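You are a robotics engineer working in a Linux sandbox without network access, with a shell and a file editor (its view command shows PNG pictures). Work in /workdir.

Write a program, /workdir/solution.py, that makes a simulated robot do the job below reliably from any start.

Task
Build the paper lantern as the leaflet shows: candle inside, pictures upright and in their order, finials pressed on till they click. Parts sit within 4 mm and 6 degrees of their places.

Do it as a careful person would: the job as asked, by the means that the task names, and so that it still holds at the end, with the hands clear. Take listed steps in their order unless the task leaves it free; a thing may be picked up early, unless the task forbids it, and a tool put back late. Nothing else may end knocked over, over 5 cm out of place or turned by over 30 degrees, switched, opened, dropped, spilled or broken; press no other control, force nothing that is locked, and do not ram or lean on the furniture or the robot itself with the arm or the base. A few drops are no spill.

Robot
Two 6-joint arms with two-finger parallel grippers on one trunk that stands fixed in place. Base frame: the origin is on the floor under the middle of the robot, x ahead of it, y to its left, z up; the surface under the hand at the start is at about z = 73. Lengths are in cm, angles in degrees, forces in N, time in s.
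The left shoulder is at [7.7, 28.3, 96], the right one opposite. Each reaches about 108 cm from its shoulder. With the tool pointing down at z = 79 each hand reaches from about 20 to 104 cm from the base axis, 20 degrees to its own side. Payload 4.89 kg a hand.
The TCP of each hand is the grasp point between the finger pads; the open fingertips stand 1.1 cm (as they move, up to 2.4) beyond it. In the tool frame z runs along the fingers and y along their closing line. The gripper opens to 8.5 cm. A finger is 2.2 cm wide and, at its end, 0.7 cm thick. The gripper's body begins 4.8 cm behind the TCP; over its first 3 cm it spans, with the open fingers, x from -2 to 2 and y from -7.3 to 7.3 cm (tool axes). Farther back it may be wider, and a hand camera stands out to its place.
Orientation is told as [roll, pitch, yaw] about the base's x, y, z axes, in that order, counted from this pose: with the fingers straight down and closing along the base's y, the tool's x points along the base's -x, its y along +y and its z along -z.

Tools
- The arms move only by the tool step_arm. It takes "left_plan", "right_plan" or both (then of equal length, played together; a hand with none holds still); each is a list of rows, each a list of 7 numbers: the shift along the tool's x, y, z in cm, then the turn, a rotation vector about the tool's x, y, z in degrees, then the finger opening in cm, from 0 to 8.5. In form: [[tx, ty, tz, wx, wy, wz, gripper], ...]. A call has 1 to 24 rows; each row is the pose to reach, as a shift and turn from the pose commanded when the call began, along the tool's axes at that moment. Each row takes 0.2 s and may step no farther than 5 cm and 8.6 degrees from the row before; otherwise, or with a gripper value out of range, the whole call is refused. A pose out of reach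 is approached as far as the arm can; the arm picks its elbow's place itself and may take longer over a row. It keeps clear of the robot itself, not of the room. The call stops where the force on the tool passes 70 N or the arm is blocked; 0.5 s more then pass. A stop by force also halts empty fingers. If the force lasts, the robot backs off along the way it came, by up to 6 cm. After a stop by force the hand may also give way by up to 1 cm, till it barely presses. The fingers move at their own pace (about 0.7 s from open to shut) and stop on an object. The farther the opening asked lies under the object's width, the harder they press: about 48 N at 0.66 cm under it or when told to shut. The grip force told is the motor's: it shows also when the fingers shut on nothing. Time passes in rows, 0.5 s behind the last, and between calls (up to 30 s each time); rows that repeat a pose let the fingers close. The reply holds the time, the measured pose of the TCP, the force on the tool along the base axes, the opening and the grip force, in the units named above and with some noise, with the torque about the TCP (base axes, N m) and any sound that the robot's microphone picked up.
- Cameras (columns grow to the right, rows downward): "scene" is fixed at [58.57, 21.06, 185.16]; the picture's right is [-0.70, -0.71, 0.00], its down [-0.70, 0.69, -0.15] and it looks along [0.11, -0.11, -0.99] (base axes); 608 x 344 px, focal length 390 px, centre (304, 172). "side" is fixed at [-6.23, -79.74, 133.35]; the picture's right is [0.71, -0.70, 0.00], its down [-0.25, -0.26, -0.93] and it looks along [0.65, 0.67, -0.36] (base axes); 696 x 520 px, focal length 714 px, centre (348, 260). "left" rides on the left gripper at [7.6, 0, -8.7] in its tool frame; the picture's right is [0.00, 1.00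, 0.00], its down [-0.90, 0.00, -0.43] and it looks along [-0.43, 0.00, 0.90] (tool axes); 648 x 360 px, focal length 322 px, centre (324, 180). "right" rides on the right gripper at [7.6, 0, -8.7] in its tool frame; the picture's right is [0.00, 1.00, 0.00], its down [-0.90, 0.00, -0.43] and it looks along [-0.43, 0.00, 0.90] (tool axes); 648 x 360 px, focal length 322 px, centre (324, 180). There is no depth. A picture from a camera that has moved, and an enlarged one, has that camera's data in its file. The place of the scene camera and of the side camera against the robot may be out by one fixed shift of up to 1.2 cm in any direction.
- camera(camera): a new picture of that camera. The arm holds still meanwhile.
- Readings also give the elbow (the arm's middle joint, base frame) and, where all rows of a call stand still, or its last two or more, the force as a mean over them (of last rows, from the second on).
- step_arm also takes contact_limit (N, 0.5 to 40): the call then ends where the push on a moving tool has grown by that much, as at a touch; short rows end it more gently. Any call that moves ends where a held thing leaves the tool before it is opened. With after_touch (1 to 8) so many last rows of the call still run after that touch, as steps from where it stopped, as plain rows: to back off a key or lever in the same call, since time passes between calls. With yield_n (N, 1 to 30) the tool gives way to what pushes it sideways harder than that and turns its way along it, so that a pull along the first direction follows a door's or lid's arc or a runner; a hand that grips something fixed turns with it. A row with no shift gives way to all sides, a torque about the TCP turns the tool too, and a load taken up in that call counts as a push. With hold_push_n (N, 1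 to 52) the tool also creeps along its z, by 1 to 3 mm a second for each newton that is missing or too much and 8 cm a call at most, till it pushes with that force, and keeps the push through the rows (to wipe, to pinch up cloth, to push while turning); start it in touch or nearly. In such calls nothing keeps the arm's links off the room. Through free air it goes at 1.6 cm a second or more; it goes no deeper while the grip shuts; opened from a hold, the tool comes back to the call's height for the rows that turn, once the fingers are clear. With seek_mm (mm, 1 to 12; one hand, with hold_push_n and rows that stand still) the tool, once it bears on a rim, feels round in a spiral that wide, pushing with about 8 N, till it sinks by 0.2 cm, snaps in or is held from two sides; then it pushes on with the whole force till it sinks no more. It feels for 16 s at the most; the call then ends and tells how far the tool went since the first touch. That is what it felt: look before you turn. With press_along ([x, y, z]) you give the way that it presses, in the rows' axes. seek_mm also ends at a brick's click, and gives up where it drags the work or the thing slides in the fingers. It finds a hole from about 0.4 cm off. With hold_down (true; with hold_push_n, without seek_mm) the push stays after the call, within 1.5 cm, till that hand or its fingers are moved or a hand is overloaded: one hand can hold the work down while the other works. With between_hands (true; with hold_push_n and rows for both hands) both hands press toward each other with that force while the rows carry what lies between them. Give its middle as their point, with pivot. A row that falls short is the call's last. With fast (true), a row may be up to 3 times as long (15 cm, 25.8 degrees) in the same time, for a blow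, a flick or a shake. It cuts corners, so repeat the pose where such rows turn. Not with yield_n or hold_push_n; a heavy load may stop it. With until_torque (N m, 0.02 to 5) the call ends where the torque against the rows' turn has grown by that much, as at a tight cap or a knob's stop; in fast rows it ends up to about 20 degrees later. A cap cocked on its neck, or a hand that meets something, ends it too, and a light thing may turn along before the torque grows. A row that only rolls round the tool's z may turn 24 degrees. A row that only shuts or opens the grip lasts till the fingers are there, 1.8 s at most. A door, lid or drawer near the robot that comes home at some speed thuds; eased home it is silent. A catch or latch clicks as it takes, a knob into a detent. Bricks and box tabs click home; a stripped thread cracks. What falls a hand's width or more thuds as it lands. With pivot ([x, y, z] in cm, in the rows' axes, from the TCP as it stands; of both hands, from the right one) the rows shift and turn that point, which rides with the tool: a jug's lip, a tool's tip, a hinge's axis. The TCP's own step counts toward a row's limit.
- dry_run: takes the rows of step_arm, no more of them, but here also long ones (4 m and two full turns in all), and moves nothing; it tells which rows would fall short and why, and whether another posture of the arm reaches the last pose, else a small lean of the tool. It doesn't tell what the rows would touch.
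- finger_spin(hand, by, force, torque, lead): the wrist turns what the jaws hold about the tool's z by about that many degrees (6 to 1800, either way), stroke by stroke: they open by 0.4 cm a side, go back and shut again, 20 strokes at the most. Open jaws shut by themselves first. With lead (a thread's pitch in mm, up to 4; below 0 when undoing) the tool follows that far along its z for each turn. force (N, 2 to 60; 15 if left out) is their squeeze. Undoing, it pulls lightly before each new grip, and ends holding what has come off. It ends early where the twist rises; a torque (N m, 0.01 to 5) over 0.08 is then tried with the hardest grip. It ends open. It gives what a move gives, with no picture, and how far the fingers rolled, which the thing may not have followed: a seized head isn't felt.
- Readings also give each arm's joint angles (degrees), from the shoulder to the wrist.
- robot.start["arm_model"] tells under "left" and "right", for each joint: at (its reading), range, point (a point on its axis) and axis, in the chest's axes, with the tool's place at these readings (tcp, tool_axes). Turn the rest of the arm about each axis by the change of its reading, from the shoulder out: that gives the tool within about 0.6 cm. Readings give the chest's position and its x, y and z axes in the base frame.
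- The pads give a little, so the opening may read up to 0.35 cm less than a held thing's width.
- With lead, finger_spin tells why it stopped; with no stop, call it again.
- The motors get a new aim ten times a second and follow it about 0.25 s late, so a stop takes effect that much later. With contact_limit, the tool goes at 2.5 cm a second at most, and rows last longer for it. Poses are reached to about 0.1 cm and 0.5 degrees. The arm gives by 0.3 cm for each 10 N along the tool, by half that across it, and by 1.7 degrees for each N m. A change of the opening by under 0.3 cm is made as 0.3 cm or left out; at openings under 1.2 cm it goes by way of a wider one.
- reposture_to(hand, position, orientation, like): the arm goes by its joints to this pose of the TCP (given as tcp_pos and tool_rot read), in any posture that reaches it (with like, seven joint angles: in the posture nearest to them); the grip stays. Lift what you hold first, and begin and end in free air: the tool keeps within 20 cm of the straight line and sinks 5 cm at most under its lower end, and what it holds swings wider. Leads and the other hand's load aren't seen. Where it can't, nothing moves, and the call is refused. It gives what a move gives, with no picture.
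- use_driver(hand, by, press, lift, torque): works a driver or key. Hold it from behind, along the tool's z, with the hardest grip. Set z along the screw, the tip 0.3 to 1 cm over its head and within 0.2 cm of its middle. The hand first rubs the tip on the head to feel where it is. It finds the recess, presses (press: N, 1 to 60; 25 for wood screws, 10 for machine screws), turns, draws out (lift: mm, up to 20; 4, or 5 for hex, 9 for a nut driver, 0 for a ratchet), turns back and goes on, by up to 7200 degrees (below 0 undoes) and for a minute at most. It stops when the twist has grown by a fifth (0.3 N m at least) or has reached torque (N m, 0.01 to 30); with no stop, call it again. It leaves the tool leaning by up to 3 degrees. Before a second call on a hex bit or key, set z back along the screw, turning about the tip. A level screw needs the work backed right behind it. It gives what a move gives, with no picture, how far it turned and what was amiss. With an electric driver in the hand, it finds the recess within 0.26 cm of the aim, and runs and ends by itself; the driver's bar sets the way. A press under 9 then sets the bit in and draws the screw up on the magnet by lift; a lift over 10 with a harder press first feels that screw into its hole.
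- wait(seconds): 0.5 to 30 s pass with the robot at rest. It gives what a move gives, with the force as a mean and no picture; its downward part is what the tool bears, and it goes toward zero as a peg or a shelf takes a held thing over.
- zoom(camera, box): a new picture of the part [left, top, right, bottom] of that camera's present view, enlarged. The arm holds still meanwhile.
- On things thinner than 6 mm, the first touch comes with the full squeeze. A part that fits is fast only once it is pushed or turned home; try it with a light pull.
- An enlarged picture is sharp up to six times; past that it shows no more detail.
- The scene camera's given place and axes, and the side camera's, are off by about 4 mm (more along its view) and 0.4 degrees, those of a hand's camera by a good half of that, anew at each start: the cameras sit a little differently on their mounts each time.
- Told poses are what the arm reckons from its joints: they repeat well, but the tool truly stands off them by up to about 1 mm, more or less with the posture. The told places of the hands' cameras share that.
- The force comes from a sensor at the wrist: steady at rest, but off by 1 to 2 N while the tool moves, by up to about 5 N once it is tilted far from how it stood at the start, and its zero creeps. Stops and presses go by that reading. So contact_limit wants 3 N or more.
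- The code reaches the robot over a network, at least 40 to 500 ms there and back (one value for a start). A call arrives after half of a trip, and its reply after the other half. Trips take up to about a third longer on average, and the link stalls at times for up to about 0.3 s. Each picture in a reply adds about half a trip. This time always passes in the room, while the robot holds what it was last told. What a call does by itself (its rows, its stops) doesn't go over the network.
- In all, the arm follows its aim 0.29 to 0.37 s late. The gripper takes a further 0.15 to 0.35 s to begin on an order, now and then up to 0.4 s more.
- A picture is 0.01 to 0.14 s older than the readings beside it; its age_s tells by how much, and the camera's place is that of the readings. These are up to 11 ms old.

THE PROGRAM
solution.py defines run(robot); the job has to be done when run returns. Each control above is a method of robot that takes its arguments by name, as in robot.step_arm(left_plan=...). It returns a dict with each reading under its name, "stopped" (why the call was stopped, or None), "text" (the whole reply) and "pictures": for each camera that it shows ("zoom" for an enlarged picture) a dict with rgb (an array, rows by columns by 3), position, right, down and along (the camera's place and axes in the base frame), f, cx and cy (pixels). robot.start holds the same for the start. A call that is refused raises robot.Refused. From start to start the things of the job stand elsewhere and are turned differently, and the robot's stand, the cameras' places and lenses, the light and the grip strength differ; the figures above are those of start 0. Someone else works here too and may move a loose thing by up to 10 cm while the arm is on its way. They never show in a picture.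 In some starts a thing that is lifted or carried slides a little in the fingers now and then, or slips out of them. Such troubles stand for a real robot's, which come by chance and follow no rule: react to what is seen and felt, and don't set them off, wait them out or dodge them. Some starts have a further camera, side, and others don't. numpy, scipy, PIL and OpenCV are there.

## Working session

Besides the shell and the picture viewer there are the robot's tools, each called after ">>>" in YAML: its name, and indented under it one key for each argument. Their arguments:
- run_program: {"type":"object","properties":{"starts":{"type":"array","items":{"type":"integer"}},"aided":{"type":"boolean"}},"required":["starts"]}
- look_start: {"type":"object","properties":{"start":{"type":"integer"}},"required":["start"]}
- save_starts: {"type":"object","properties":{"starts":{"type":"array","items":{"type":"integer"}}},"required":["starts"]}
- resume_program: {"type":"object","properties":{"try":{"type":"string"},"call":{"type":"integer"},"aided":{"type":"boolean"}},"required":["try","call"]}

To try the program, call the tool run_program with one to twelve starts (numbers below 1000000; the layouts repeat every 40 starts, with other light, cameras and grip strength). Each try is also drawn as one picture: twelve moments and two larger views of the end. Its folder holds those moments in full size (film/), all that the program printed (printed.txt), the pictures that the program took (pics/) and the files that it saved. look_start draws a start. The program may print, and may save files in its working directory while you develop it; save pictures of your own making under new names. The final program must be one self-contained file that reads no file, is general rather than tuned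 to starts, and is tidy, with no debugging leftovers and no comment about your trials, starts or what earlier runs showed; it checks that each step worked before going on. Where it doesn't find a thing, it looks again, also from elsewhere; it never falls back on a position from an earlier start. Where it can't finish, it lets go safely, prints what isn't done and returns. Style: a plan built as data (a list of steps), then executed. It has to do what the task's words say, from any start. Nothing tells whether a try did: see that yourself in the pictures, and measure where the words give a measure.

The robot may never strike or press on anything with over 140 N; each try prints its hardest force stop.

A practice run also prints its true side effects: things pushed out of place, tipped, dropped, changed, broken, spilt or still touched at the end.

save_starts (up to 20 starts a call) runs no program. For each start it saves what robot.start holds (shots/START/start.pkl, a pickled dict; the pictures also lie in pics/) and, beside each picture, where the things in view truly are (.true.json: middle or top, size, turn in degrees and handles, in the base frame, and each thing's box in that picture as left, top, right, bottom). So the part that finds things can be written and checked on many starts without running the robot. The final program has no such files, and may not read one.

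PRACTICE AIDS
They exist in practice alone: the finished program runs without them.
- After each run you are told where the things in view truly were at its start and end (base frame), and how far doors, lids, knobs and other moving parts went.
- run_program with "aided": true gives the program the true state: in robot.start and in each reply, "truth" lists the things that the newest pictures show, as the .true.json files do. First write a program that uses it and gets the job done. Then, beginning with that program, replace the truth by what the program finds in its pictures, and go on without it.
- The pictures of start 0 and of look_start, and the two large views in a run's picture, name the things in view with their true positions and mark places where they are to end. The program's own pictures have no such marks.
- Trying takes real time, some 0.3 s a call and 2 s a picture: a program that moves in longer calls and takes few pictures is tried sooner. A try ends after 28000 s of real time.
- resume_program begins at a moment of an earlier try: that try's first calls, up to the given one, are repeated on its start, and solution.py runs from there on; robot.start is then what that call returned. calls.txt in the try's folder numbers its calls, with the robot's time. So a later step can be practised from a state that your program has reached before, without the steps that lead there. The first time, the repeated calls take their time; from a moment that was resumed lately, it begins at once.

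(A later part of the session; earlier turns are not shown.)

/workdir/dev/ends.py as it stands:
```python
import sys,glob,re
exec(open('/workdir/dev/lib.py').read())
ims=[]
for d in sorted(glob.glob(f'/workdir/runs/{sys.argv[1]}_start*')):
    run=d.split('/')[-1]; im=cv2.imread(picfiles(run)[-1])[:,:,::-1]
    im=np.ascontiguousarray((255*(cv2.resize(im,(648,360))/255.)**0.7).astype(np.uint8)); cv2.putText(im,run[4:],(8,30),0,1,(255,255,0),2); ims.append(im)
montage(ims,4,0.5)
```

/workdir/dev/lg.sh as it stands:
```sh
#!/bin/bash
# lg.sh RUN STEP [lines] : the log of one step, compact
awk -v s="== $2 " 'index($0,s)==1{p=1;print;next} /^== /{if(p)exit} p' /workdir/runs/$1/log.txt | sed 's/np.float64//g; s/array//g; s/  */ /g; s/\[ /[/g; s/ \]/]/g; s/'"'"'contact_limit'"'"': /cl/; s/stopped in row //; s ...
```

>>> run_program:
  starts: [134,135,136,137,138,139,140,141,142,143,144,145]

```text
start 134: the program ran to its end; ended at 1362 s after 597 calls; force stops 0; side effects: none; picture: runs/024_start134/film.png
truly, at the start (base frame, cm): lantern plinth middle [89.3, 4.1, 74.8], turned -74.0 degrees; lantern post middle [97.0, 44.5, 84.0], turned -90.0 degrees; lantern post middle [97.0, 38.5, 84.0], turned -90.0 degrees; lantern post middle [97.0, 32.5, 84.0], turned -90.0 degrees; lantern post middle [97.0, 26.5, 84.0], turned -90.0 degrees; plum panel middle [78.5, -22.5, 80.1], turned -106.0 degrees; lattice strip middle [82.6, -36.9, 75.1], turned -106.0 degrees; orchid panel middle [86.2, -24.7, 80.1], turned -106.0 degrees; lattice strip middle [78.8, -35.8, 75.1], turned -106.0 degrees; chrysanthemum panel middle [74.7, -21.4, 80.1], turned -106.0 degrees; lattice strip middle [74.9, -34.8, 75.1], turned -106.0 degrees; bamboo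 panel middle [82.4, -23.6, 80.1], turned -106.0 degrees; lattice strip middle [71.1, -33.7, 75.1], turned -106.0 degrees; candle holder middle [76.8, 52.6, 74.1], turned -65.0 degrees; battery candle middle [71.9, 32.0, 77.4], turned -92.0 degrees; top frame middle [92.4, -38.3, 74.9], turned -106.0 degrees
truly, at the end (base frame, cm): lantern plinth middle [74.0, -0.9, 74.8], turned -104.0 degrees; lantern post middle [70.0, 5.8, 84.7], turned -104.0 degrees; lantern post middle [67.4, -4.9, 84.7], turned -104.0 degrees; lantern post middle [80.7, 3.1, 84.7], turned -104.0 degrees; lantern post middle [78.1, -7.5, 84.7], turned -104.0 degrees; plum panel middle [68.7, 0.5, 82.7], turned -104.0 degrees; lattice strip middle [68.7, 0.5, 91.1], turned -104.0 degrees; orchid panel middle [72.7, -6.2, 82.7], turned 166.0 degrees; lattice strip middle [75.4, 4.5, 91.1], turned -14.0 degrees; chrysanthemum panel middle [79.4, -2.2, 82.7], turned -104.0 degrees; lattice strip middle [79.4, -2.2, 91.1], turned -104.0 degrees; bamboo panel middle [75.3, 4.4, 82.7], turned 166.0 degrees; lattice strip middle [72.7, -6.2, 91.1], turned -14.0 degrees; candle holder middle [74.0, -0.9, 77.1], turned -139.0 degrees; battery candle middle [74.1, -0.9, 80.5], turned -121.0 degrees; top frame middle [74.0, -0.8, 93.5], turned -104.0 degrees
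the finial has left the fingers: looking for it
the lantern is built

start 135: the program ran to its end; ended at 1380 s after 599 calls; force stops 0; side effects: none; picture: runs/024_start135/film.png
truly, at the start (base frame, cm): lantern plinth middle [80.7, 9.3, 74.8], turned 125.0 degrees; lantern post middle [92.0, 49.5, 84.0], turned -90.0 degrees; lantern post middle [92.0, 43.5, 84.0], turned -90.0 degrees; lantern post middle [92.0, 37.5, 84.0], turned -90.0 degrees; lantern post middle [92.0, 31.5, 84.0], turned -90.0 degrees; plum panel middle [71.9, -16.8, 80.1], turned -99.0 degrees; lattice strip middle [77.6, -30.7, 75.1], turned -99.0 degrees; orchid panel middle [79.8, -18.1, 80.1], turned -99.0 degrees; lattice strip middle [73.7, -30.1, 75.1], turned -99.0 degrees; chrysanthemum panel middle [67.9, -16.2, 80.1], turned -99.0 degrees; lattice strip middle [69.7, -29.4, 75.1], turned -99.0 degrees; bamboo panel middle [75.8, -17.5, 80.1], turned -99.0 degrees; lattice strip middle [65.8, -28.8, 75.1], turned -99.0 degrees; candle holder middle [77.9, 47.8, 74.5], turned -14.0 degrees; battery candle middle [79.3, 58.7, 77.0], turned -157.0 degrees; top frame middle [87.5, -30.9, 74.9], turned -99.0 degrees
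truly, at the end (base frame, cm): lantern plinth middle [69.1, 4.3, 74.8], turned 81.0 degrees; lantern post middle [64.5, 10.5, 84.7], turned -98.0 degrees; lantern post middle [62.9, -0.4, 84.7], turned -99.0 degrees; lantern post middle [75.4, 8.9, 84.7], turned -98.0 degrees; lantern post middle [73.8, -2.0, 84.7], turned -99.0 degrees; plum panel middle [63.7, 5.0, 82.7], turned -99.0 degrees; lattice strip middle [63.7, 5.0, 91.1], turned -99.0 degrees; orchid panel middle [68.4, -1.2, 82.7], turned 172.0 degrees; lattice strip middle [70.0, 9.7, 91.1], turned -8.0 degrees; chrysanthemum panel middle [74.6, 3.4, 82.7], turned -99.0 degrees; lattice strip middle [74.6, 3.4, 91.1], turned -99.0 degrees; bamboo panel middle [70.0, 9.7, 82.7], turned -8.0 degrees; lattice strip middle [68.4, -1.2, 91.1], turned -8.0 degrees; candle holder middle [69.1, 4.2, 77.1], turned -53.0 degrees; battery candle middle [69.1, 4.2, 80.5], turned 134.0 degrees; top frame middle [69.1, 4.3, 93.5], turned -98.0 degrees
the lantern is built

start 136: the program ran to its end; ended at 1367 s after 666 calls; force stops 0; side effects: none; picture: runs/024_start136/film.png
truly, at the start (base frame, cm): lantern plinth middle [85.7, 3.1, 74.8], turned 33.0 degrees; lantern post middle [93.4, 43.9, 84.0], turned -92.0 degrees; lantern post middle [93.2, 37.9, 84.0], turned -92.0 degrees; lantern post middle [93.0, 31.9, 84.0], turned -92.0 degrees; lantern post middle [92.8, 25.9, 84.0], turned -92.0 degrees; plum panel middle [71.6, -21.6, 80.1], turned -93.0 degrees; lattice strip middle [78.7, -34.8, 75.1], turned -93.0 degrees; orchid panel middle [79.6, -22.0, 80.1], turned -93.0 degrees; lattice strip middle [74.7, -34.6, 75.1], turned -93.0 degrees; chrysanthemum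 panel middle [67.6, -21.4, 80.1], turned -93.0 degrees; lattice strip middle [70.7, -34.4, 75.1], turned -93.0 degrees; bamboo panel middle [75.6, -21.8, 80.1], turned -93.0 degrees; lattice strip middle [66.7, -34.1, 75.1], turned -93.0 degrees; candle holder middle [86.4, 33.6, 74.5], turned 177.0 degrees; battery candle middle [82.2, 44.9, 77.4], turned -1.0 degrees; top frame middle [88.6, -34.0, 74.9], turned -93.0 degrees
truly, at the end (base frame, cm): lantern plinth middle [69.3, -0.8, 74.8], turned 76.0 degrees; lantern post middle [65.3, 5.9, 84.7], turned -104.0 degrees; lantern post middle [62.6, -4.8, 84.7], turned -104.0 degrees; lantern post middle [75.9, 3.1, 84.7], turned -105.0 degrees; lantern post middle [73.2, -7.5, 84.7], turned -105.0 degrees; plum panel middle [63.9, 0.5, 82.7], turned -104.0 degrees; lattice strip middle [63.9, 0.5, 91.1], turned -104.0 degrees; orchid panel middle [68.0, -6.2, 82.7], turned 166.0 degrees; lattice strip middle [70.7, 4.5, 91.1], turned -14.0 degrees; chrysanthemum panel middle [74.6, -2.2, 82.7], turned -104.0 degrees; lattice strip middle [74.6, -2.2, 91.1], turned -104.0 degrees; bamboo panel middle [70.6, 4.5, 82.7], turned -14.0 degrees; lattice strip middle [67.9, -6.2, 91.1], turned -14.0 degrees; candle holder middle [69.3, -0.9, 77.1], turned 142.0 degrees; battery candle middle [69.3, -0.9, 80.5], turned -45.0 degrees; top frame middle [69.2, -0.9, 93.5], turned -104.0 degrees
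the strip has left the fingers: looking for it
the lantern is built

start 137: the program ran to its end; ended at 1247 s after 583 calls; force stops 0; side effects: none; picture: runs/024_start137/film.png
truly, at the start (base frame, cm): lantern plinth middle [90.4, 11.4, 74.8], turned -109.0 degrees; lantern post middle [90.2, 48.7, 84.0], turned -85.0 degrees; lantern post middle [90.7, 42.7, 84.0], turned -85.0 degrees; lantern post middle [91.2, 36.7, 84.0], turned -85.0 degrees; lantern post middle [91.7, 30.7, 84.0], turned -85.0 degrees; plum panel middle [70.3, -14.8, 80.1], turned -87.0 degrees; lattice strip middle [78.9, -27.2, 75.1], turned -87.0 degrees; orchid panel middle [78.3, -14.4, 80.1], turned -87.0 degrees; lattice strip middle [74.9, -27.4, 75.1], turned -87.0 degrees; chrysanthemum panel middle [66.3, -15.1, 80.1], turned -87.0 degrees; lattice strip middle [70.9, -27.6, 75.1], turned -87.0 degrees; bamboo panel middle [74.3, -14.6, 80.1], turned -87.0 degrees; lattice strip middle [66.9, -27.9, 75.1], turned -87.0 degrees; candle holder middle [83.3, 46.3, 74.5], turned 178.0 degrees; battery candle middle [66.5, 48.8, 77.4], turned 15.0 degrees; top frame middle [88.6, -25.2, 74.9], turned -87.0 degrees
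truly, at the end (base frame, cm): lantern plinth middle [69.3, 5.4, 74.8], turned -98.0 degrees; lantern post middle [64.6, 11.7, 84.7], turned -98.0 degrees; lantern post middle [63.0, 0.8, 84.7], turned -98.0 degrees; lantern post middle [75.5, 10.1, 84.7], turned -98.0 degrees; lantern post middle [73.9, -0.8, 84.7], turned -98.0 degrees; plum panel middle [63.9, 6.2, 82.7], turned -98.0 degrees; lattice strip middle [63.9, 6.2, 91.1], turned -98.0 degrees; orchid panel middle [68.5, 0.0, 82.7], turned 172.0 degrees; lattice strip middle [70.2, 10.9, 91.1], turned -8.0 degrees; chrysanthemum panel middle [74.7, 4.6, 82.7], turned -98.0 degrees; lattice strip middle [74.8, 4.6, 91.1], turned -98.0 degrees; bamboo panel middle [70.1, 10.8, 82.7], turned 172.0 degrees; lattice strip middle [68.6, 0.0, 91.1], turned -8.0 degrees; candle holder middle [69.3, 5.4, 77.1], turned 141.0 degrees; battery candle middle [69.2, 5.4, 80.5], turned -24.0 degrees; top frame middle [69.3, 5.5, 93.5], turned -98.0 degrees
the lantern is built

start 138: the program ran to its end; ended at 1251 s after 559 calls; force stops 0; side effects: none; picture: runs/024_start138/film.png
truly, at the start (base frame, cm): lantern plinth middle [91.1, 10.6, 74.8], turned -66.0 degrees; lantern post middle [97.6, 51.4, 84.0], turned -90.0 degrees; lantern post middle [97.6, 45.4, 84.0], turned -90.0 degrees; lantern post middle [97.6, 39.4, 84.0], turned -90.0 degrees; lantern post middle [97.6, 33.4, 84.0], turned -90.0 degrees; plum panel middle [76.7, -11.0, 80.1], turned -85.0 degrees; lattice strip middle [85.5, -23.2, 75.1], turned -85.0 degrees; orchid panel middle [84.6, -10.4, 80.1], turned -85.0 degrees; lattice strip middle [81.5, -23.5, 75.1], turned -85.0 degrees; chrysanthemum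 panel middle [72.7, -11.4, 80.1], turned -85.0 degrees; lattice strip middle [77.5, -23.8, 75.1], turned -85.0 degrees; bamboo panel middle [80.6, -10.7, 80.1], turned -85.0 degrees; lattice strip middle [73.6, -24.1, 75.1], turned -85.0 degrees; candle holder middle [74.5, 40.8, 74.5], turned 87.0 degrees; battery candle middle [75.2, 49.6, 77.4], turned -150.0 degrees; top frame middle [95.2, -21.0, 74.9], turned -85.0 degrees
truly, at the end (base frame, cm): lantern plinth middle [74.1, 9.6, 74.8], turned -98.0 degrees; lantern post middle [69.4, 15.7, 84.7], turned -98.0 degrees; lantern post middle [67.9, 4.8, 84.7], turned -98.0 degrees; lantern post middle [80.3, 14.3, 84.7], turned -99.0 degrees; lantern post middle [78.8, 3.4, 84.7], turned -98.0 degrees; plum panel middle [68.6, 10.2, 82.7], turned -98.0 degrees; lattice strip middle [68.6, 10.3, 91.1], turned -98.0 degrees; orchid panel middle [73.4, 4.1, 82.7], turned -7.0 degrees; lattice strip middle [74.9, 15.0, 91.1], turned -8.0 degrees; chrysanthemum panel middle [79.5, 8.8, 82.7], turned -98.0 degrees; lattice strip middle [79.5, 8.8, 91.1], turned -98.0 degrees; bamboo panel middle [74.9, 15.0, 82.7], turned -8.0 degrees; lattice strip middle [73.4, 4.1, 91.1], turned -7.0 degrees; candle holder middle [74.1, 9.5, 77.1], turned 50.0 degrees; battery candle middle [74.1, 9.4, 80.5], turned 172.0 degrees; top frame middle [74.0, 9.6, 93.5], turned -98.0 degrees
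the lantern is built

start 139: the program ran to its end; ended at 1121 s after 567 calls; force stops 0; side effects: none; picture: runs/024_start139/film.png
truly, at the start (base frame, cm): lantern plinth middle [75.9, -0.4, 74.8], turned -53.0 degrees; lantern post middle [93.4, 36.9, 84.0], turned -96.0 degrees; lantern post middle [92.8, 31.0, 84.0], turned -96.0 degrees; lantern post middle [92.2, 25.0, 84.0], turned -96.0 degrees; lantern post middle [91.6, 19.0, 84.0], turned -96.0 degrees; plum panel middle [70.9, -27.1, 80.1], turned -80.0 degrees; lattice strip middle [80.8, -38.4, 75.1], turned -80.0 degrees; orchid panel middle [78.8, -25.8, 80.1], turned -80.0 degrees; lattice strip middle [76.9, -39.1, 75.1], turned -80.0 degrees; chrysanthemum panel middle [67.0, -27.8, 80.1], turned -80.0 degrees; lattice strip middle [72.9, -39.8, 75.1], turned -80.0 degrees; bamboo panel middle [74.8, -26.5, 80.1], turned -80.0 degrees; lattice strip middle [69.0, -40.4, 75.1], turned -80.0 degrees; candle holder middle [71.1, 40.4, 74.5], turned 169.0 degrees; battery candle middle [74.5, 26.2, 77.4], turned 3.0 degrees; top frame middle [90.2, -35.4, 74.9], turned -80.0 degrees
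truly, at the end (base frame, cm): lantern plinth middle [69.0, -6.4, 74.8], turned -16.0 degrees; lantern post middle [65.3, 0.4, 84.7], turned -106.0 degrees; lantern post middle [62.2, -10.1, 84.7], turned -106.0 degrees; lantern post middle [75.8, -2.6, 84.7], turned -106.0 degrees; lantern post middle [72.8, -13.1, 84.7], turned -106.0 degrees; plum panel middle [63.7, -4.8, 82.7], turned -106.0 degrees; lattice strip middle [63.7, -4.9, 91.1], turned -106.0 degrees; orchid panel middle [67.5, -11.6, 82.7], turned -16.0 degrees; lattice strip middle [70.6, -1.1, 91.1], turned -16.0 degrees; chrysanthemum panel middle [74.3, -7.8, 82.7], turned -106.0 degrees; lattice strip middle [74.3, -7.8, 91.1], turned -106.0 degrees; bamboo panel middle [70.5, -1.1, 82.7], turned -16.0 degrees; lattice strip middle [67.6, -11.6, 91.1], turned -16.0 degrees; candle holder middle [69.1, -6.4, 77.1], turned 119.0 degrees; battery candle middle [69.1, -6.3, 80.5], turned -28.0 degrees; top frame middle [69.0, -6.3, 93.5], turned -105.0 degrees
the lantern is built

start 140: the program ran to its end; ended at 1152 s after 570 calls; force stops 0; side effects: none; picture: runs/024_start140/film.png
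truly, at the start (base frame, cm): lantern plinth middle [81.6, -4.0, 74.8], turned -88.0 degrees; lantern post middle [92.0, 39.5, 84.0], turned -90.0 degrees; lantern post middle [92.0, 33.5, 84.0], turned -90.0 degrees; lantern post middle [92.0, 27.5, 84.0], turned -90.0 degrees; lantern post middle [92.0, 21.5, 84.0], turned -90.0 degrees; plum panel middle [70.2, -27.5, 80.1], turned -92.0 degrees; lattice strip middle [77.5, -40.7, 75.1], turned -92.0 degrees; orchid panel middle [78.2, -27.9, 80.1], turned -92.0 degrees; lattice strip middle [73.5, -40.5, 75.1], turned -92.0 degrees; chrysanthemum panel middle [66.2, -27.4, 80.1], turned -92.0 degrees; lattice strip middle [69.5, -40.3, 75.1], turned -92.0 degrees; bamboo panel middle [74.2, -27.7, 80.1], turned -92.0 degrees; lattice strip middle [65.5, -40.2, 75.1], turned -92.0 degrees; candle holder middle [73.8, 48.2, 74.1], turned 97.0 degrees; battery candle middle [85.6, 48.0, 77.0], turned -104.0 degrees; top frame middle [87.4, -39.7, 74.9], turned -92.0 degrees
truly, at the end (base frame, cm): lantern plinth middle [69.2, -6.9, 74.8], turned -106.0 degrees; lantern post middle [65.4, -0.2, 84.7], turned -106.0 degrees; lantern post middle [62.5, -10.8, 84.7], turned -106.0 degrees; lantern post middle [76.0, -3.1, 84.7], turned -106.0 degrees; lantern post middle [73.1, -13.7, 84.7], turned -106.0 degrees; plum panel middle [64.0, -5.5, 82.7], turned -106.0 degrees; lattice strip middle [64.0, -5.5, 91.1], turned -106.0 degrees; orchid panel middle [67.8, -12.2, 82.7], turned -15.0 degrees; lattice strip middle [70.8, -1.6, 91.1], turned -15.0 degrees; chrysanthemum panel middle [74.6, -8.4, 82.7], turned -106.0 degrees; lattice strip middle [74.6, -8.4, 91.1], turned -106.0 degrees; bamboo panel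 middle [70.7, -1.6, 82.7], turned -15.0 degrees; lattice strip middle [67.9, -12.2, 91.1], turned -15.0 degrees; candle holder middle [69.1, -6.9, 77.1], turned 22.0 degrees; battery candle middle [69.2, -6.9, 80.5], turned -166.0 degrees; top frame middle [69.2, -6.9, 93.5], turned -105.0 degrees
the lantern is built

start 141: the program ran to its end; ended at 976 s after 494 calls; force stops 0; side effects: none; picture: runs/024_start141/film.png
truly, at the start (base frame, cm): lantern plinth middle [89.4, 9.6, 74.8], turned -162.0 degrees; lantern post middle [92.0, 49.5, 84.0], turned -90.0 degrees; lantern post middle [92.0, 43.5, 84.0], turned -90.0 degrees; lantern post middle [92.0, 37.5, 84.0], turned -90.0 degrees; lantern post middle [92.0, 31.5, 84.0], turned -90.0 degrees; plum panel middle [68.8, -17.2, 80.1], turned -87.0 degrees; lattice strip middle [77.3, -29.6, 75.1], turned -87.0 degrees; orchid panel middle [76.8, -16.8, 80.1], turned -87.0 degrees; lattice strip middle [73.3, -29.8, 75.1], turned -87.0 degrees; chrysanthemum panel middle [64.8, -17.4, 80.1], turned -87.0 degrees; lattice strip middle [69.3, -30.0, 75.1], turned -87.0 degrees; bamboo panel middle [72.8, -17.0, 80.1], turned -87.0 degrees; lattice strip middle [65.3, -30.2, 75.1], turned -87.0 degrees; candle holder middle [68.9, 42.6, 74.5], turned -91.0 degrees; battery candle middle [65.0, 58.7, 77.0], turned 13.0 degrees; top frame middle [87.0, -27.7, 74.9], turned -87.0 degrees
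truly, at the end (base frame, cm): lantern plinth middle [69.4, 3.7, 74.8], turned 171.0 degrees; lantern post middle [64.8, 9.9, 84.7], turned -99.0 degrees; lantern post middle [63.2, -0.9, 84.7], turned -98.0 degrees; lantern post middle [75.7, 8.3, 84.7], turned -99.0 degrees; lantern post middle [74.0, -2.6, 84.7], turned -99.0 degrees; plum panel middle [64.0, 4.5, 82.7], turned -99.0 degrees; lattice strip middle [64.0, 4.5, 91.1], turned -99.0 degrees; orchid panel middle [68.6, -1.7, 82.7], turned 171.0 degrees; lattice strip middle [70.3, 9.1, 91.1], turned -9.0 degrees; chrysanthemum panel middle [74.9, 2.8, 82.7], turned -99.0 degrees; lattice strip middle [74.9, 2.8, 91.1], turned -99.0 degrees; bamboo panel middle [70.3, 9.1, 82.7], turned -9.0 degrees; lattice strip middle [68.6, -1.7, 91.1], turned -8.0 degrees; candle holder middle [69.4, 3.7, 77.1], turned -129.0 degrees; battery candle middle [69.4, 3.6, 80.5], turned -40.0 degrees; top frame middle [69.4, 3.6, 93.5], turned -98.0 degrees
finial 3: there is no room to take the finial
not done: finial 3, finial 4, lid

start 142: the program ran to its end; ended at 1369 s after 626 calls; force stops 0; side effects: none; picture: runs/024_start142/film.png
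truly, at the start (base frame, cm): lantern plinth middle [75.7, -0.8, 74.8], turned -2.0 degrees; lantern post middle [93.8, 39.6, 84.0], turned -88.0 degrees; lantern post middle [94.0, 33.6, 84.0], turned -88.0 degrees; lantern post middle [94.3, 27.6, 84.0], turned -88.0 degrees; lantern post middle [94.6, 21.6, 84.0], turned -88.0 degrees; plum panel middle [69.9, -26.2, 80.1], turned -86.0 degrees; lattice strip middle [78.6, -38.4, 75.1], turned -86.0 degrees; orchid panel middle [77.9, -25.7, 80.1], turned -86.0 degrees; lattice strip middle [74.6, -38.7, 75.1], turned -86.0 degrees; chrysanthemum panel middle [65.9, -26.4, 80.1], turned -86.0 degrees; lattice strip middle [70.6, -39.0, 75.1], turned -86.0 degrees; bamboo panel middle [73.9, -25.9, 80.1], turned -86.0 degrees; lattice strip middle [66.6, -39.2, 75.1], turned -86.0 degrees; candle holder middle [84.8, 33.8, 74.5], turned 136.0 degrees; battery candle middle [67.8, 32.8, 77.4], turned -74.0 degrees; top frame middle [88.2, -36.4, 74.9], turned -86.0 degrees
truly, at the end (base frame, cm): lantern plinth middle [69.2, -5.7, 74.8], turned -15.0 degrees; lantern post middle [65.3, 1.1, 84.7], turned -105.0 degrees; lantern post middle [62.4, -9.5, 84.7], turned -105.0 degrees; lantern post middle [73.0, -12.4, 84.7], turned -105.0 degrees; lantern post middle [75.9, -1.8, 84.7], turned -105.0 degrees; plum panel middle [63.9, -4.2, 82.7], turned -105.0 degrees; lattice strip middle [63.9, -4.2, 91.1], turned -105.0 degrees; orchid panel middle [67.7, -11.0, 82.7], turned -15.0 degrees; lattice strip middle [70.6, -0.4, 91.1], turned -15.0 degrees; chrysanthemum panel middle [74.5, -7.2, 82.7], turned -105.0 degrees; lattice strip middle [74.5, -7.2, 91.1], turned -105.0 degrees; bamboo panel middle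 [70.6, -0.4, 82.7], turned -15.0 degrees; lattice strip middle [67.7, -10.9, 91.1], turned -15.0 degrees; candle holder middle [69.2, -5.7, 77.1], turned 105.0 degrees; battery candle middle [69.1, -5.7, 80.5], turned -104.0 degrees; top frame middle [69.2, -5.6, 93.5], turned -105.0 degrees
the finial is not between the fingers: looking for it
the finial is not between the fingers: looking for it
the lantern is built

start 143: the program ran to its end; ended at 1264 s after 577 calls; force stops 0; side effects: none; picture: runs/024_start143/film.png
truly, at the start (base frame, cm): lantern plinth middle [76.7, -2.7, 74.8], turned 5.0 degrees; lantern post middle [92.0, 39.5, 84.0], turned -90.0 degrees; lantern post middle [92.0, 33.5, 84.0], turned -90.0 degrees; lantern post middle [92.0, 27.5, 84.0], turned -90.0 degrees; lantern post middle [92.0, 21.5, 84.0], turned -90.0 degrees; plum panel middle [71.1, -25.9, 80.1], turned -86.0 degrees; lattice strip middle [79.8, -38.1, 75.1], turned -86.0 degrees; orchid panel middle [79.1, -25.4, 80.1], turned -86.0 degrees; lattice strip middle [75.8, -38.4, 75.1], turned -86.0 degrees; chrysanthemum panel middle [67.1, -26.1, 80.1], turned -86.0 degrees; lattice strip middle [71.8, -38.6, 75.1], turned -86.0 degrees; bamboo panel middle [75.1, -25.6, 80.1], turned -86.0 degrees; lattice strip middle [67.8, -38.9, 75.1], turned -86.0 degrees; candle holder middle [86.0, 20.4, 74.5], turned -66.0 degrees; battery candle middle [76.2, 41.7, 77.4], turned -67.0 degrees; top frame middle [89.4, -36.1, 74.9], turned -86.0 degrees
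truly, at the end (base frame, cm): lantern plinth middle [69.1, -5.7, 74.8], turned -15.0 degrees; lantern post middle [65.2, 0.9, 84.7], turned -105.0 degrees; lantern post middle [62.4, -9.7, 84.7], turned -105.0 degrees; lantern post middle [75.9, -1.8, 84.7], turned -105.0 degrees; lantern post middle [73.1, -12.4, 84.7], turned -104.0 degrees; plum panel middle [63.8, -4.4, 82.7], turned -105.0 degrees; lattice strip middle [63.8, -4.4, 91.1], turned -105.0 degrees; orchid panel middle [67.7, -11.1, 82.7], turned -14.0 degrees; lattice strip middle [70.6, -0.4, 91.1], turned -15.0 degrees; chrysanthemum panel middle [74.5, -7.2, 82.7], turned -105.0 degrees; lattice strip middle [74.5, -7.2, 91.1], turned -105.0 degrees; bamboo panel middle [70.5, -0.5, 82.7], turned -15.0 degrees; lattice strip middle [67.7, -11.1, 91.1], turned -14.0 degrees; candle holder middle [69.2, -5.8, 77.1], turned -96.0 degrees; battery candle middle [69.2, -5.8, 80.5], turned -112.0 degrees; top frame middle [69.1, -5.7, 93.5], turned -105.0 degrees
the lantern is built

start 144: the program ran to its end; ended at 1494 s after 605 calls; force stops 0; side effects: none; picture: runs/024_start144/film.png
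truly, at the start (base frame, cm): lantern plinth middle [80.3, 4.0, 74.8], turned -16.0 degrees; lantern post middle [92.0, 44.5, 84.0], turned -90.0 degrees; lantern post middle [92.0, 38.5, 84.0], turned -90.0 degrees; lantern post middle [92.0, 32.5, 84.0], turned -90.0 degrees; lantern post middle [92.0, 26.5, 84.0], turned -90.0 degrees; plum panel middle [72.5, -20.9, 80.1], turned -96.0 degrees; lattice strip middle [79.0, -34.5, 75.1], turned -96.0 degrees; orchid panel middle [80.5, -21.7, 80.1], turned -96.0 degrees; lattice strip middle [75.0, -34.0, 75.1], turned -96.0 degrees; chrysanthemum panel middle [68.6, -20.4, 80.1], turned -96.0 degrees; lattice strip middle [71.0, -33.6, 75.1], turned -96.0 degrees; bamboo panel middle [76.5, -21.3, 80.1], turned -96.0 degrees; lattice strip middle [67.0, -33.2, 75.1], turned -96.0 degrees; candle holder middle [84.2, 27.7, 74.5], turned 12.0 degrees; battery candle middle [67.3, 31.3, 77.4], turned 116.0 degrees; top frame middle [88.9, -34.1, 74.9], turned -96.0 degrees
truly, at the end (base frame, cm): lantern plinth middle [69.5, 0.1, 74.8], turned -12.0 degrees; lantern post middle [65.2, 6.6, 84.7], turned -102.0 degrees; lantern post middle [63.0, -4.2, 84.7], turned -102.0 degrees; lantern post middle [76.0, 4.3, 84.7], turned -102.0 degrees; lantern post middle [73.8, -6.5, 84.7], turned -102.0 degrees; plum panel middle [64.1, 1.2, 82.7], turned -101.0 degrees; lattice strip middle [64.1, 1.2, 91.1], turned -101.0 degrees; orchid panel middle [68.5, -5.3, 82.7], turned 168.0 degrees; lattice strip middle [70.7, 5.4, 91.1], turned -12.0 degrees; chrysanthemum panel middle [74.9, -1.1, 82.7], turned -102.0 degrees; lattice strip middle [74.9, -1.1, 91.1], turned -102.0 degrees; bamboo panel middle [70.7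, 5.4, 82.7], turned -12.0 degrees; lattice strip middle [68.5, -5.3, 91.1], turned -12.0 degrees; candle holder middle [69.6, 0.1, 77.1], turned -13.0 degrees; battery candle middle [69.5, 0.1, 80.5], turned 88.0 degrees; top frame middle [69.5, 0.1, 93.5], turned -102.0 degrees
the plinth has not followed the fingers: looking for it
the lantern is built

start 145: the program ran to its end; ended at 1180 s after 603 calls; force stops 0; side effects: none; picture: runs/024_start145/film.png
truly, at the start (base frame, cm): lantern plinth middle [88.9, -9.8, 74.8], turned 137.0 degrees; lantern post middle [97.0, 34.5, 84.0], turned -90.0 degrees; lantern post middle [97.0, 28.5, 84.0], turned -90.0 degrees; lantern post middle [97.0, 22.5, 84.0], turned -90.0 degrees; lantern post middle [97.0, 16.5, 84.0], turned -90.0 degrees; plum panel middle [77.3, -32.1, 80.1], turned -99.0 degrees; lattice strip middle [83.0, -46.0, 75.1], turned -99.0 degrees; orchid panel middle [85.2, -33.4, 80.1], turned -99.0 degrees; lattice strip middle [79.1, -45.3, 75.1], turned -99.0 degrees; chrysanthemum panel middle [73.4, -31.4, 80.1], turned -99.0 degrees; lattice strip middle [75.2, -44.7, 75.1], turned -99.0 degrees; bamboo panel middle [81.3, -32.7, 80.1], turned -99.0 degrees; lattice strip middle [71.2, -44.1, 75.1], turned -99.0 degrees; candle holder middle [81.4, 36.1, 74.5], turned 166.0 degrees; battery candle middle [71.1, 33.1, 77.4], turned 164.0 degrees; top frame middle [92.9, -46.2, 74.9], turned -99.0 degrees
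truly, at the end (base frame, cm): lantern plinth middle [79.3, -11.8, 74.8], turned 156.0 degrees; lantern post middle [76.5, -4.6, 84.7], turned -114.0 degrees; lantern post middle [72.1, -14.6, 84.7], turned -114.0 degrees; lantern post middle [86.5, -9.0, 84.7], turned -114.0 degrees; lantern post middle [82.1, -19.1, 84.7], turned -113.0 degrees; plum panel middle [74.3, -9.6, 82.7], turned -114.0 degrees; lattice strip middle [74.3, -9.6, 91.1], turned -114.0 degrees; orchid panel middle [77.1, -16.9, 82.7], turned -24.0 degrees; lattice strip middle [81.5, -6.8, 91.1], turned -24.0 degrees; chrysanthemum panel middle [84.3, -14.1, 82.7], turned -113.0 degrees; lattice strip middle [84.3, -14.0, 91.1], turned -114.0 degrees; bamboo panel middle [81.5, -6.8, 82.7], turned 156.0 degrees; lattice strip middle [77.2, -16.9, 91.1], turned -24.0 degrees; candle holder middle [79.3, -11.8, 77.1], turned 142.0 degrees; battery candle middle [79.2, -11.7, 80.5], turned 140.0 degrees; top frame middle [79.3, -11.9, 93.5], turned -114.0 degrees
finial 2: it was pressed on, but was not heard to click
not done: finial 2
```

```bash
cd /workdir && dev/lg.sh 024_start145 18 80 230
```

```text
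== 18 finial 2 call 454 t=892 real=1299
 move finial None 0.0s
 move finial None 0.0s
 move finial None 0.0s
 fit169 [147] lid 0.87 [-0.01 0.01 0.01 0. 0. 0.]
 fit170 [148] finial 0.94 [-0.02 -0.05 -0. 0. 0. 0.65]
 #457 r n=17 g=8.5 -> [68.9,6.34,90.37] [0.2,25.4,105.3] o=8.48 F=[0.8,0.0,-0.9] 
 fit171 [149] finial 0.98 [-0.02 -0.15 -0.01 0. 0. -0.69]
 fit172 [149] finial 0.73 [-0.01 -0.14 -0. 0. 0. -0.7]
 fit173 [150] finial 0.99 [-0.2 -0.15 -0. 0. 0. 0.6]
 move finial ((1.63),'left',([-1.88,0. ,0.6 ,180. ,-75. ,180.]),0) 0.2s
 move finial ((2.08),'left',([-1.86,0. ,2.04,0. ,-72. ,0.]),330) 0.1s
 move finial ((2.16),'left',([-1.86,0. ,2.04,0. ,-72. ,0.]),330) 0.1s
 move finial ((2.26),'left',([-1.86,0. ,2.04,0. ,-72. ,0.]),330) 0.1s
 move finial ((2.38),'left',([-1.86,0. ,2.04,0. ,-72. ,0.]),330) 0.2s
 move finial ((2.5),'left',([-1.86,0. ,2.04,0. ,-72. ,0.]),330) 0.2s
 move finial ((2.54),'left',([-1.86,0. ,2.04,0. ,72. ,180.]),315) 0.2s
 move finial ((2.41),'left',([-1.86,0. ,2.04,0. ,72. ,180.]),315) 0.1s
 move finial ((2.45),'left',([-1.86,0. ,2.04,0. ,72. ,180.]),315) 0.2s
 move finial ((2.49),'left',([-1.86,0. ,2.04,0. ,72. ,180.]),315) 0.2s
 move finial ((2.37),'left',([-1.86,0. ,2.04,0. ,-72. ,0.]),330) 0.2s
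 move finial ((2.24),'left',([-1.86,0. ,2.04,0. ,-72. ,0.]),330) 0.1s
 move finial ((2.15),'left',([-1.86,0. ,2.04,0. ,-72. ,0.]),330) 0.1s
 move finial None 0.0s
 move finial None 0.0s
 move finial ((5.44),'left',([-1.88,0. ,2.23,0. ,66. ,180.]),315) 0.1s
 move finial None 0.0s
 move finial None 0.0s
 move finial None 0.0s
 move finial None 0.0s
 move finial None 0.0s
 move finial ((5.44),'left',([1.88,0. ,2.23,0. ,66. ,0.]),135) 0.1s
 move finial None 0.0s
 move finial None 0.0s
 move finial None 0.0s
 move finial ((1.31),'left',([-1.88,0. ,0.6 ,180. ,-75. ,180.]),2) 0.2s
 #460 r n=20 g=8.5 -> [50.09,-47.99,113.28] [-0.2,0.1,0.3] o=8.48 F=[0.9,0.1,-0.4] 
 #461 l n=19 g=6.5 -> [89.17,40.65,82.07] [-0.2,-15.1,140.3] o=6.52 F=[-0.9,-1.5,0.5] 
 fit174 [151] finial 0.97 [0.04 0.06 -0. 0. 0. 0.18]
 fit175 [151] finial 0.60 [0.03 0.07 0. 0. 0. -0.01]
 #463 l n=3 g=4.0 -> [89.27,40.75,82.1] [-0.2,-15.0,140.3] o=4.0 F=[-1.4,-1.5,0.4] 
 #464 l n=18 g=4.0 {cl7} -> [87.88,41.84,75.75] [-0.2,-15.0,140.3] o=4.0 F=[-1.0,-1.4,0.3] 
 fit176 [152] finial 0.97 [-0.01 0.01 0. 0. 0. 0.24]
 #466 l n=2 g=0.0 -> [87.88,41.84,75.77] [-0.2,-15.0,140.3] o=1.88 F=[-0.5,-1.4,0.6] 
 #467 l n=10 g=0.0 {cl15} -> [87.89,41.81,79.78] [-0.2,-15.0,140.3] o=1.88 F=[-0.9,-1.7,-0.1] 
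 #468 l n=16 g=0.0 -> [77.86,29.74,80.16] [-0.2,-15.1,29.5] o=1.88 F=[-0.6,1.1,1.8] 
 #469 l n=1 g=0.0 -> [77.89,29.74,80.18] [-0.2,-15.1,29.5] o=1.88 F=[-0.8,1.0,1.7] 
 #470 l n=18 g=0.0 {cl4} -> [77.89,29.73,76.15] [-0.2,-15.2,29.5] o=1.88 F=[-1.0,1.3,2.7] 18 (left hand): the force on the tool changed 
 #471 l n=2 g=4.0 -> [77.88,29.74,76.15] [-0.2,-15.2,29.5] o=4.0 F=[-1.2,1.3,1.9] 
 #472 l n=5 g=4.0 -> [76.35,28.86,82.38] [-0.2,-15.2,29.5] o=4.0 F=[-1.0,1.2,1.7] 
 move finial ((2.16),'left',([-1.86,0. ,2.04,0. ,-72. ,0.]),330) 0.1s
 move finial None 0.0s
 move finial None 0.0s
 #473 l n=6 g=6.5 -> [80.86,31.42,82.37] [0.1,17.8,30.1] o=6.52 F=[0.3,-1.7,-1.9] 
 fit177 [153] finial 0.92 [-0.04 0.25 -0.01 0. 0. 0.3]
 fit178 [153] finial 0.66 [-0.02 0.26 -0.01 0. 0. 0.37]
 #475 l n=3 g=4.0 -> [80.81,31.63,82.38] [0.1,17.8,30.1] o=4.0 F=[-0.1,-2.1,-1.3] 
 #476 l n=18 g=4.0 {cl7} -> [79.01,30.7,76.15] [0.1,17.8,30.1] o=4.0 F=[0.0,-1.4,-1.3] 
 fit179 [154] finial 0.96 [-0.02 -0.01 -0. 0. 0. -0.88]
 #478 l n=2 g=0.0 -> [79.02,30.71,76.17] [0.0,18.3,30.1] o=1.84 F=[0.6,-1.5,-0.9] 
 #479 l n=10 g=0.0 {cl15} -> [79.05,30.65,80.15] [0.0,18.3,30.1] o=1.84 F=[0.3,-1.4,-2.1] 
 #480 l n=19 g=0.0 -> [85.35,-7.49,99.06] [-2.8,-71.7,-51.3] o=1.84 F=[0.7,2.7,2.3] 
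 #481 r n=14 g=8.5 -> [83.14,-21.01,107.02] [0.2,-52.3,75.2] o=8.48 F=[-1.3,-1.0,-0.2] 
 fit180 [155,156] finial 0.92 [0.06 0.02 -0.02 0.18 -2.06 -0.66] | plinth+ 0.89 [0.07 -0.11 -0.02 0. 0. -0.21]
 #484 l n=3 g=0.0 {cl6} -> [85.47,-7.65,97.79] [0.0,-69.6,-54.0] o=1.84 F=[1.3,2.8,2.4] 
 fit181 [157,158] finial 0.99 [-0.03 0.01 0.05 0.2 -0.06 -0.69] | plinth+ 0.90 [0.05 0.06 -0.04 0. 0. -0.17]
 hover 1 calls [-0.02 -0.03 -0.04 0.19 0.06 0.04]
 #488 l n=13 g=0.0 {cl8} -> [85.49,-7.62,96.74] [2.6,-69.5,-56.4] o=1.84 F=[0.5,2.4,2.6] 
 #489 l n=12 g=0.0 {cl7} -> [85.44,-7.59,96.28] [3.0,-69.9,-56.8] o=1.84 F=[1.2,2.7,4.2] 12 (left hand): the force on the tool changed 
 lower finial left 0.20 (0,0,0)
 #490 l n=2 g=4.0 -> [85.5,-7.67,96.3] [2.8,-69.4,-56.6] o=4.0 F=[1.2,2.6,2.5] 
 #491 l n=5 g=4.0 -> [81.9,-2.69,98.58] [2.9,-69.4,-56.7] o=4.0 F=[1.1,2.6,2.7] 
 fit182 [159] finial 1.00 [-0.1 -0.05 -0.06 -0.15 0.01 -0.01]
Traceback (most recent call last):
 File "solution.py",line 2263,in g
 try: step(bench,*args)
 ~~~~^^^^^^^^^^^^^^
 File "solution.py",line 2122,in fit_finial
 raise Doubt("it was pressed on,but was not heard to click")
<run_path>.Doubt: it was pressed on,but was not heard to click
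```

```bash
cd /workdir && dev/lg.sh 024_start141 19 40 200; grep -n "move finial" runs/024_start141/log.txt | head -20; python dev/ends.py 024
```

```text
== 19 finial 3 call 489 t=969 real=1447
 move finial None 0.0s
 move finial None 0.0s
 fit154 [158] lid 0.86 [-0.01 0.11 0.01 0. 0. 0.]
 #491 l n=12 g=8.5 -> [72.88,49.36,90.88] [0.3,25.5,-14.8] o=8.51 F=[-0.3,-0.9,0.0] 
 fit155 [159] finial 0.89 [-0.23 0.03 0.01 0. 0. 0.75]
 fit156 [159] finial 0.80 [-0.24 0.01 -0. 0. 0. 3.32]
 fit157 [160] finial 0.97 [0.01 0.01 0. 0. 0. 2.19]
 move finial None 0.1s
Traceback (most recent call last):
 File "solution.py",line 2263,in g
 try: step(bench,*args)
 ~~~~^^^^^^^^^^^^^^
 File "solution.py",line 2120,in fit_finial
 finial,arm = install(bench,"finial",Seat(bench.built[0],free_corner(bench,ROOF),ANY_TURN,PIN_LENGTH - 1),bench.arms)
 ~~~~~~~^^^^^^^^^^^^^^^^^^^^^^^^^^^^^^^^^^^^^^^^^^^^^^^^^^^^^^^^^^^^^^^^^^^^^^^^^^^^^^^^^^^^^^^^^^^^^^^^^^^^^^^
 File "solution.py",line 1984,in install
 lay_elsewhere(bench,part,seat,arms)
 ~~~~~~~~~~~~~^^^^^^^^^^^^^^^^^^^^^^^^^
 File "solution.py",line 1954,in lay_elsewhere
 raise Trouble(f"there is no room to take the {part.name}")
<run_path>.Trouble: there is no room to take the finial

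 !! finial 3: there is no room to take the finial
 #494 l n=9 g=8.5 -> [50.05,47.98,113.06] [0.1,0.0,-0.1] o=8.51 F=[1.2,-0.7,1.1] 
 !! not done: finial 3,finial 4,lid
479:   move finial None 0.0s
480:   move finial (np.float64(3.34), 'left', array([ -1.88,   0.  ,   2.23,   0.  , -66.  ,   0.  ]), 30) 0.2s
481:   move finial (np.float64(3.24), 'left', array([ -1.88,   0.  ,   2.23,   0.  ,  66.  , 180.  ]), 30) 0.2s
482:   move finial None 0.0s
525:   move finial None 0.0s
526:   move finial (np.float64(2.42), 'left', array([ -1.86,   0.  ,   2.04,   0.  , -72.  ,   0.  ]), 330) 0.2s
527:   move finial None 0.0s
555:   move finial None 0.0s
556:   move finial None 0.0s
562:   move finial None 0.1s
```

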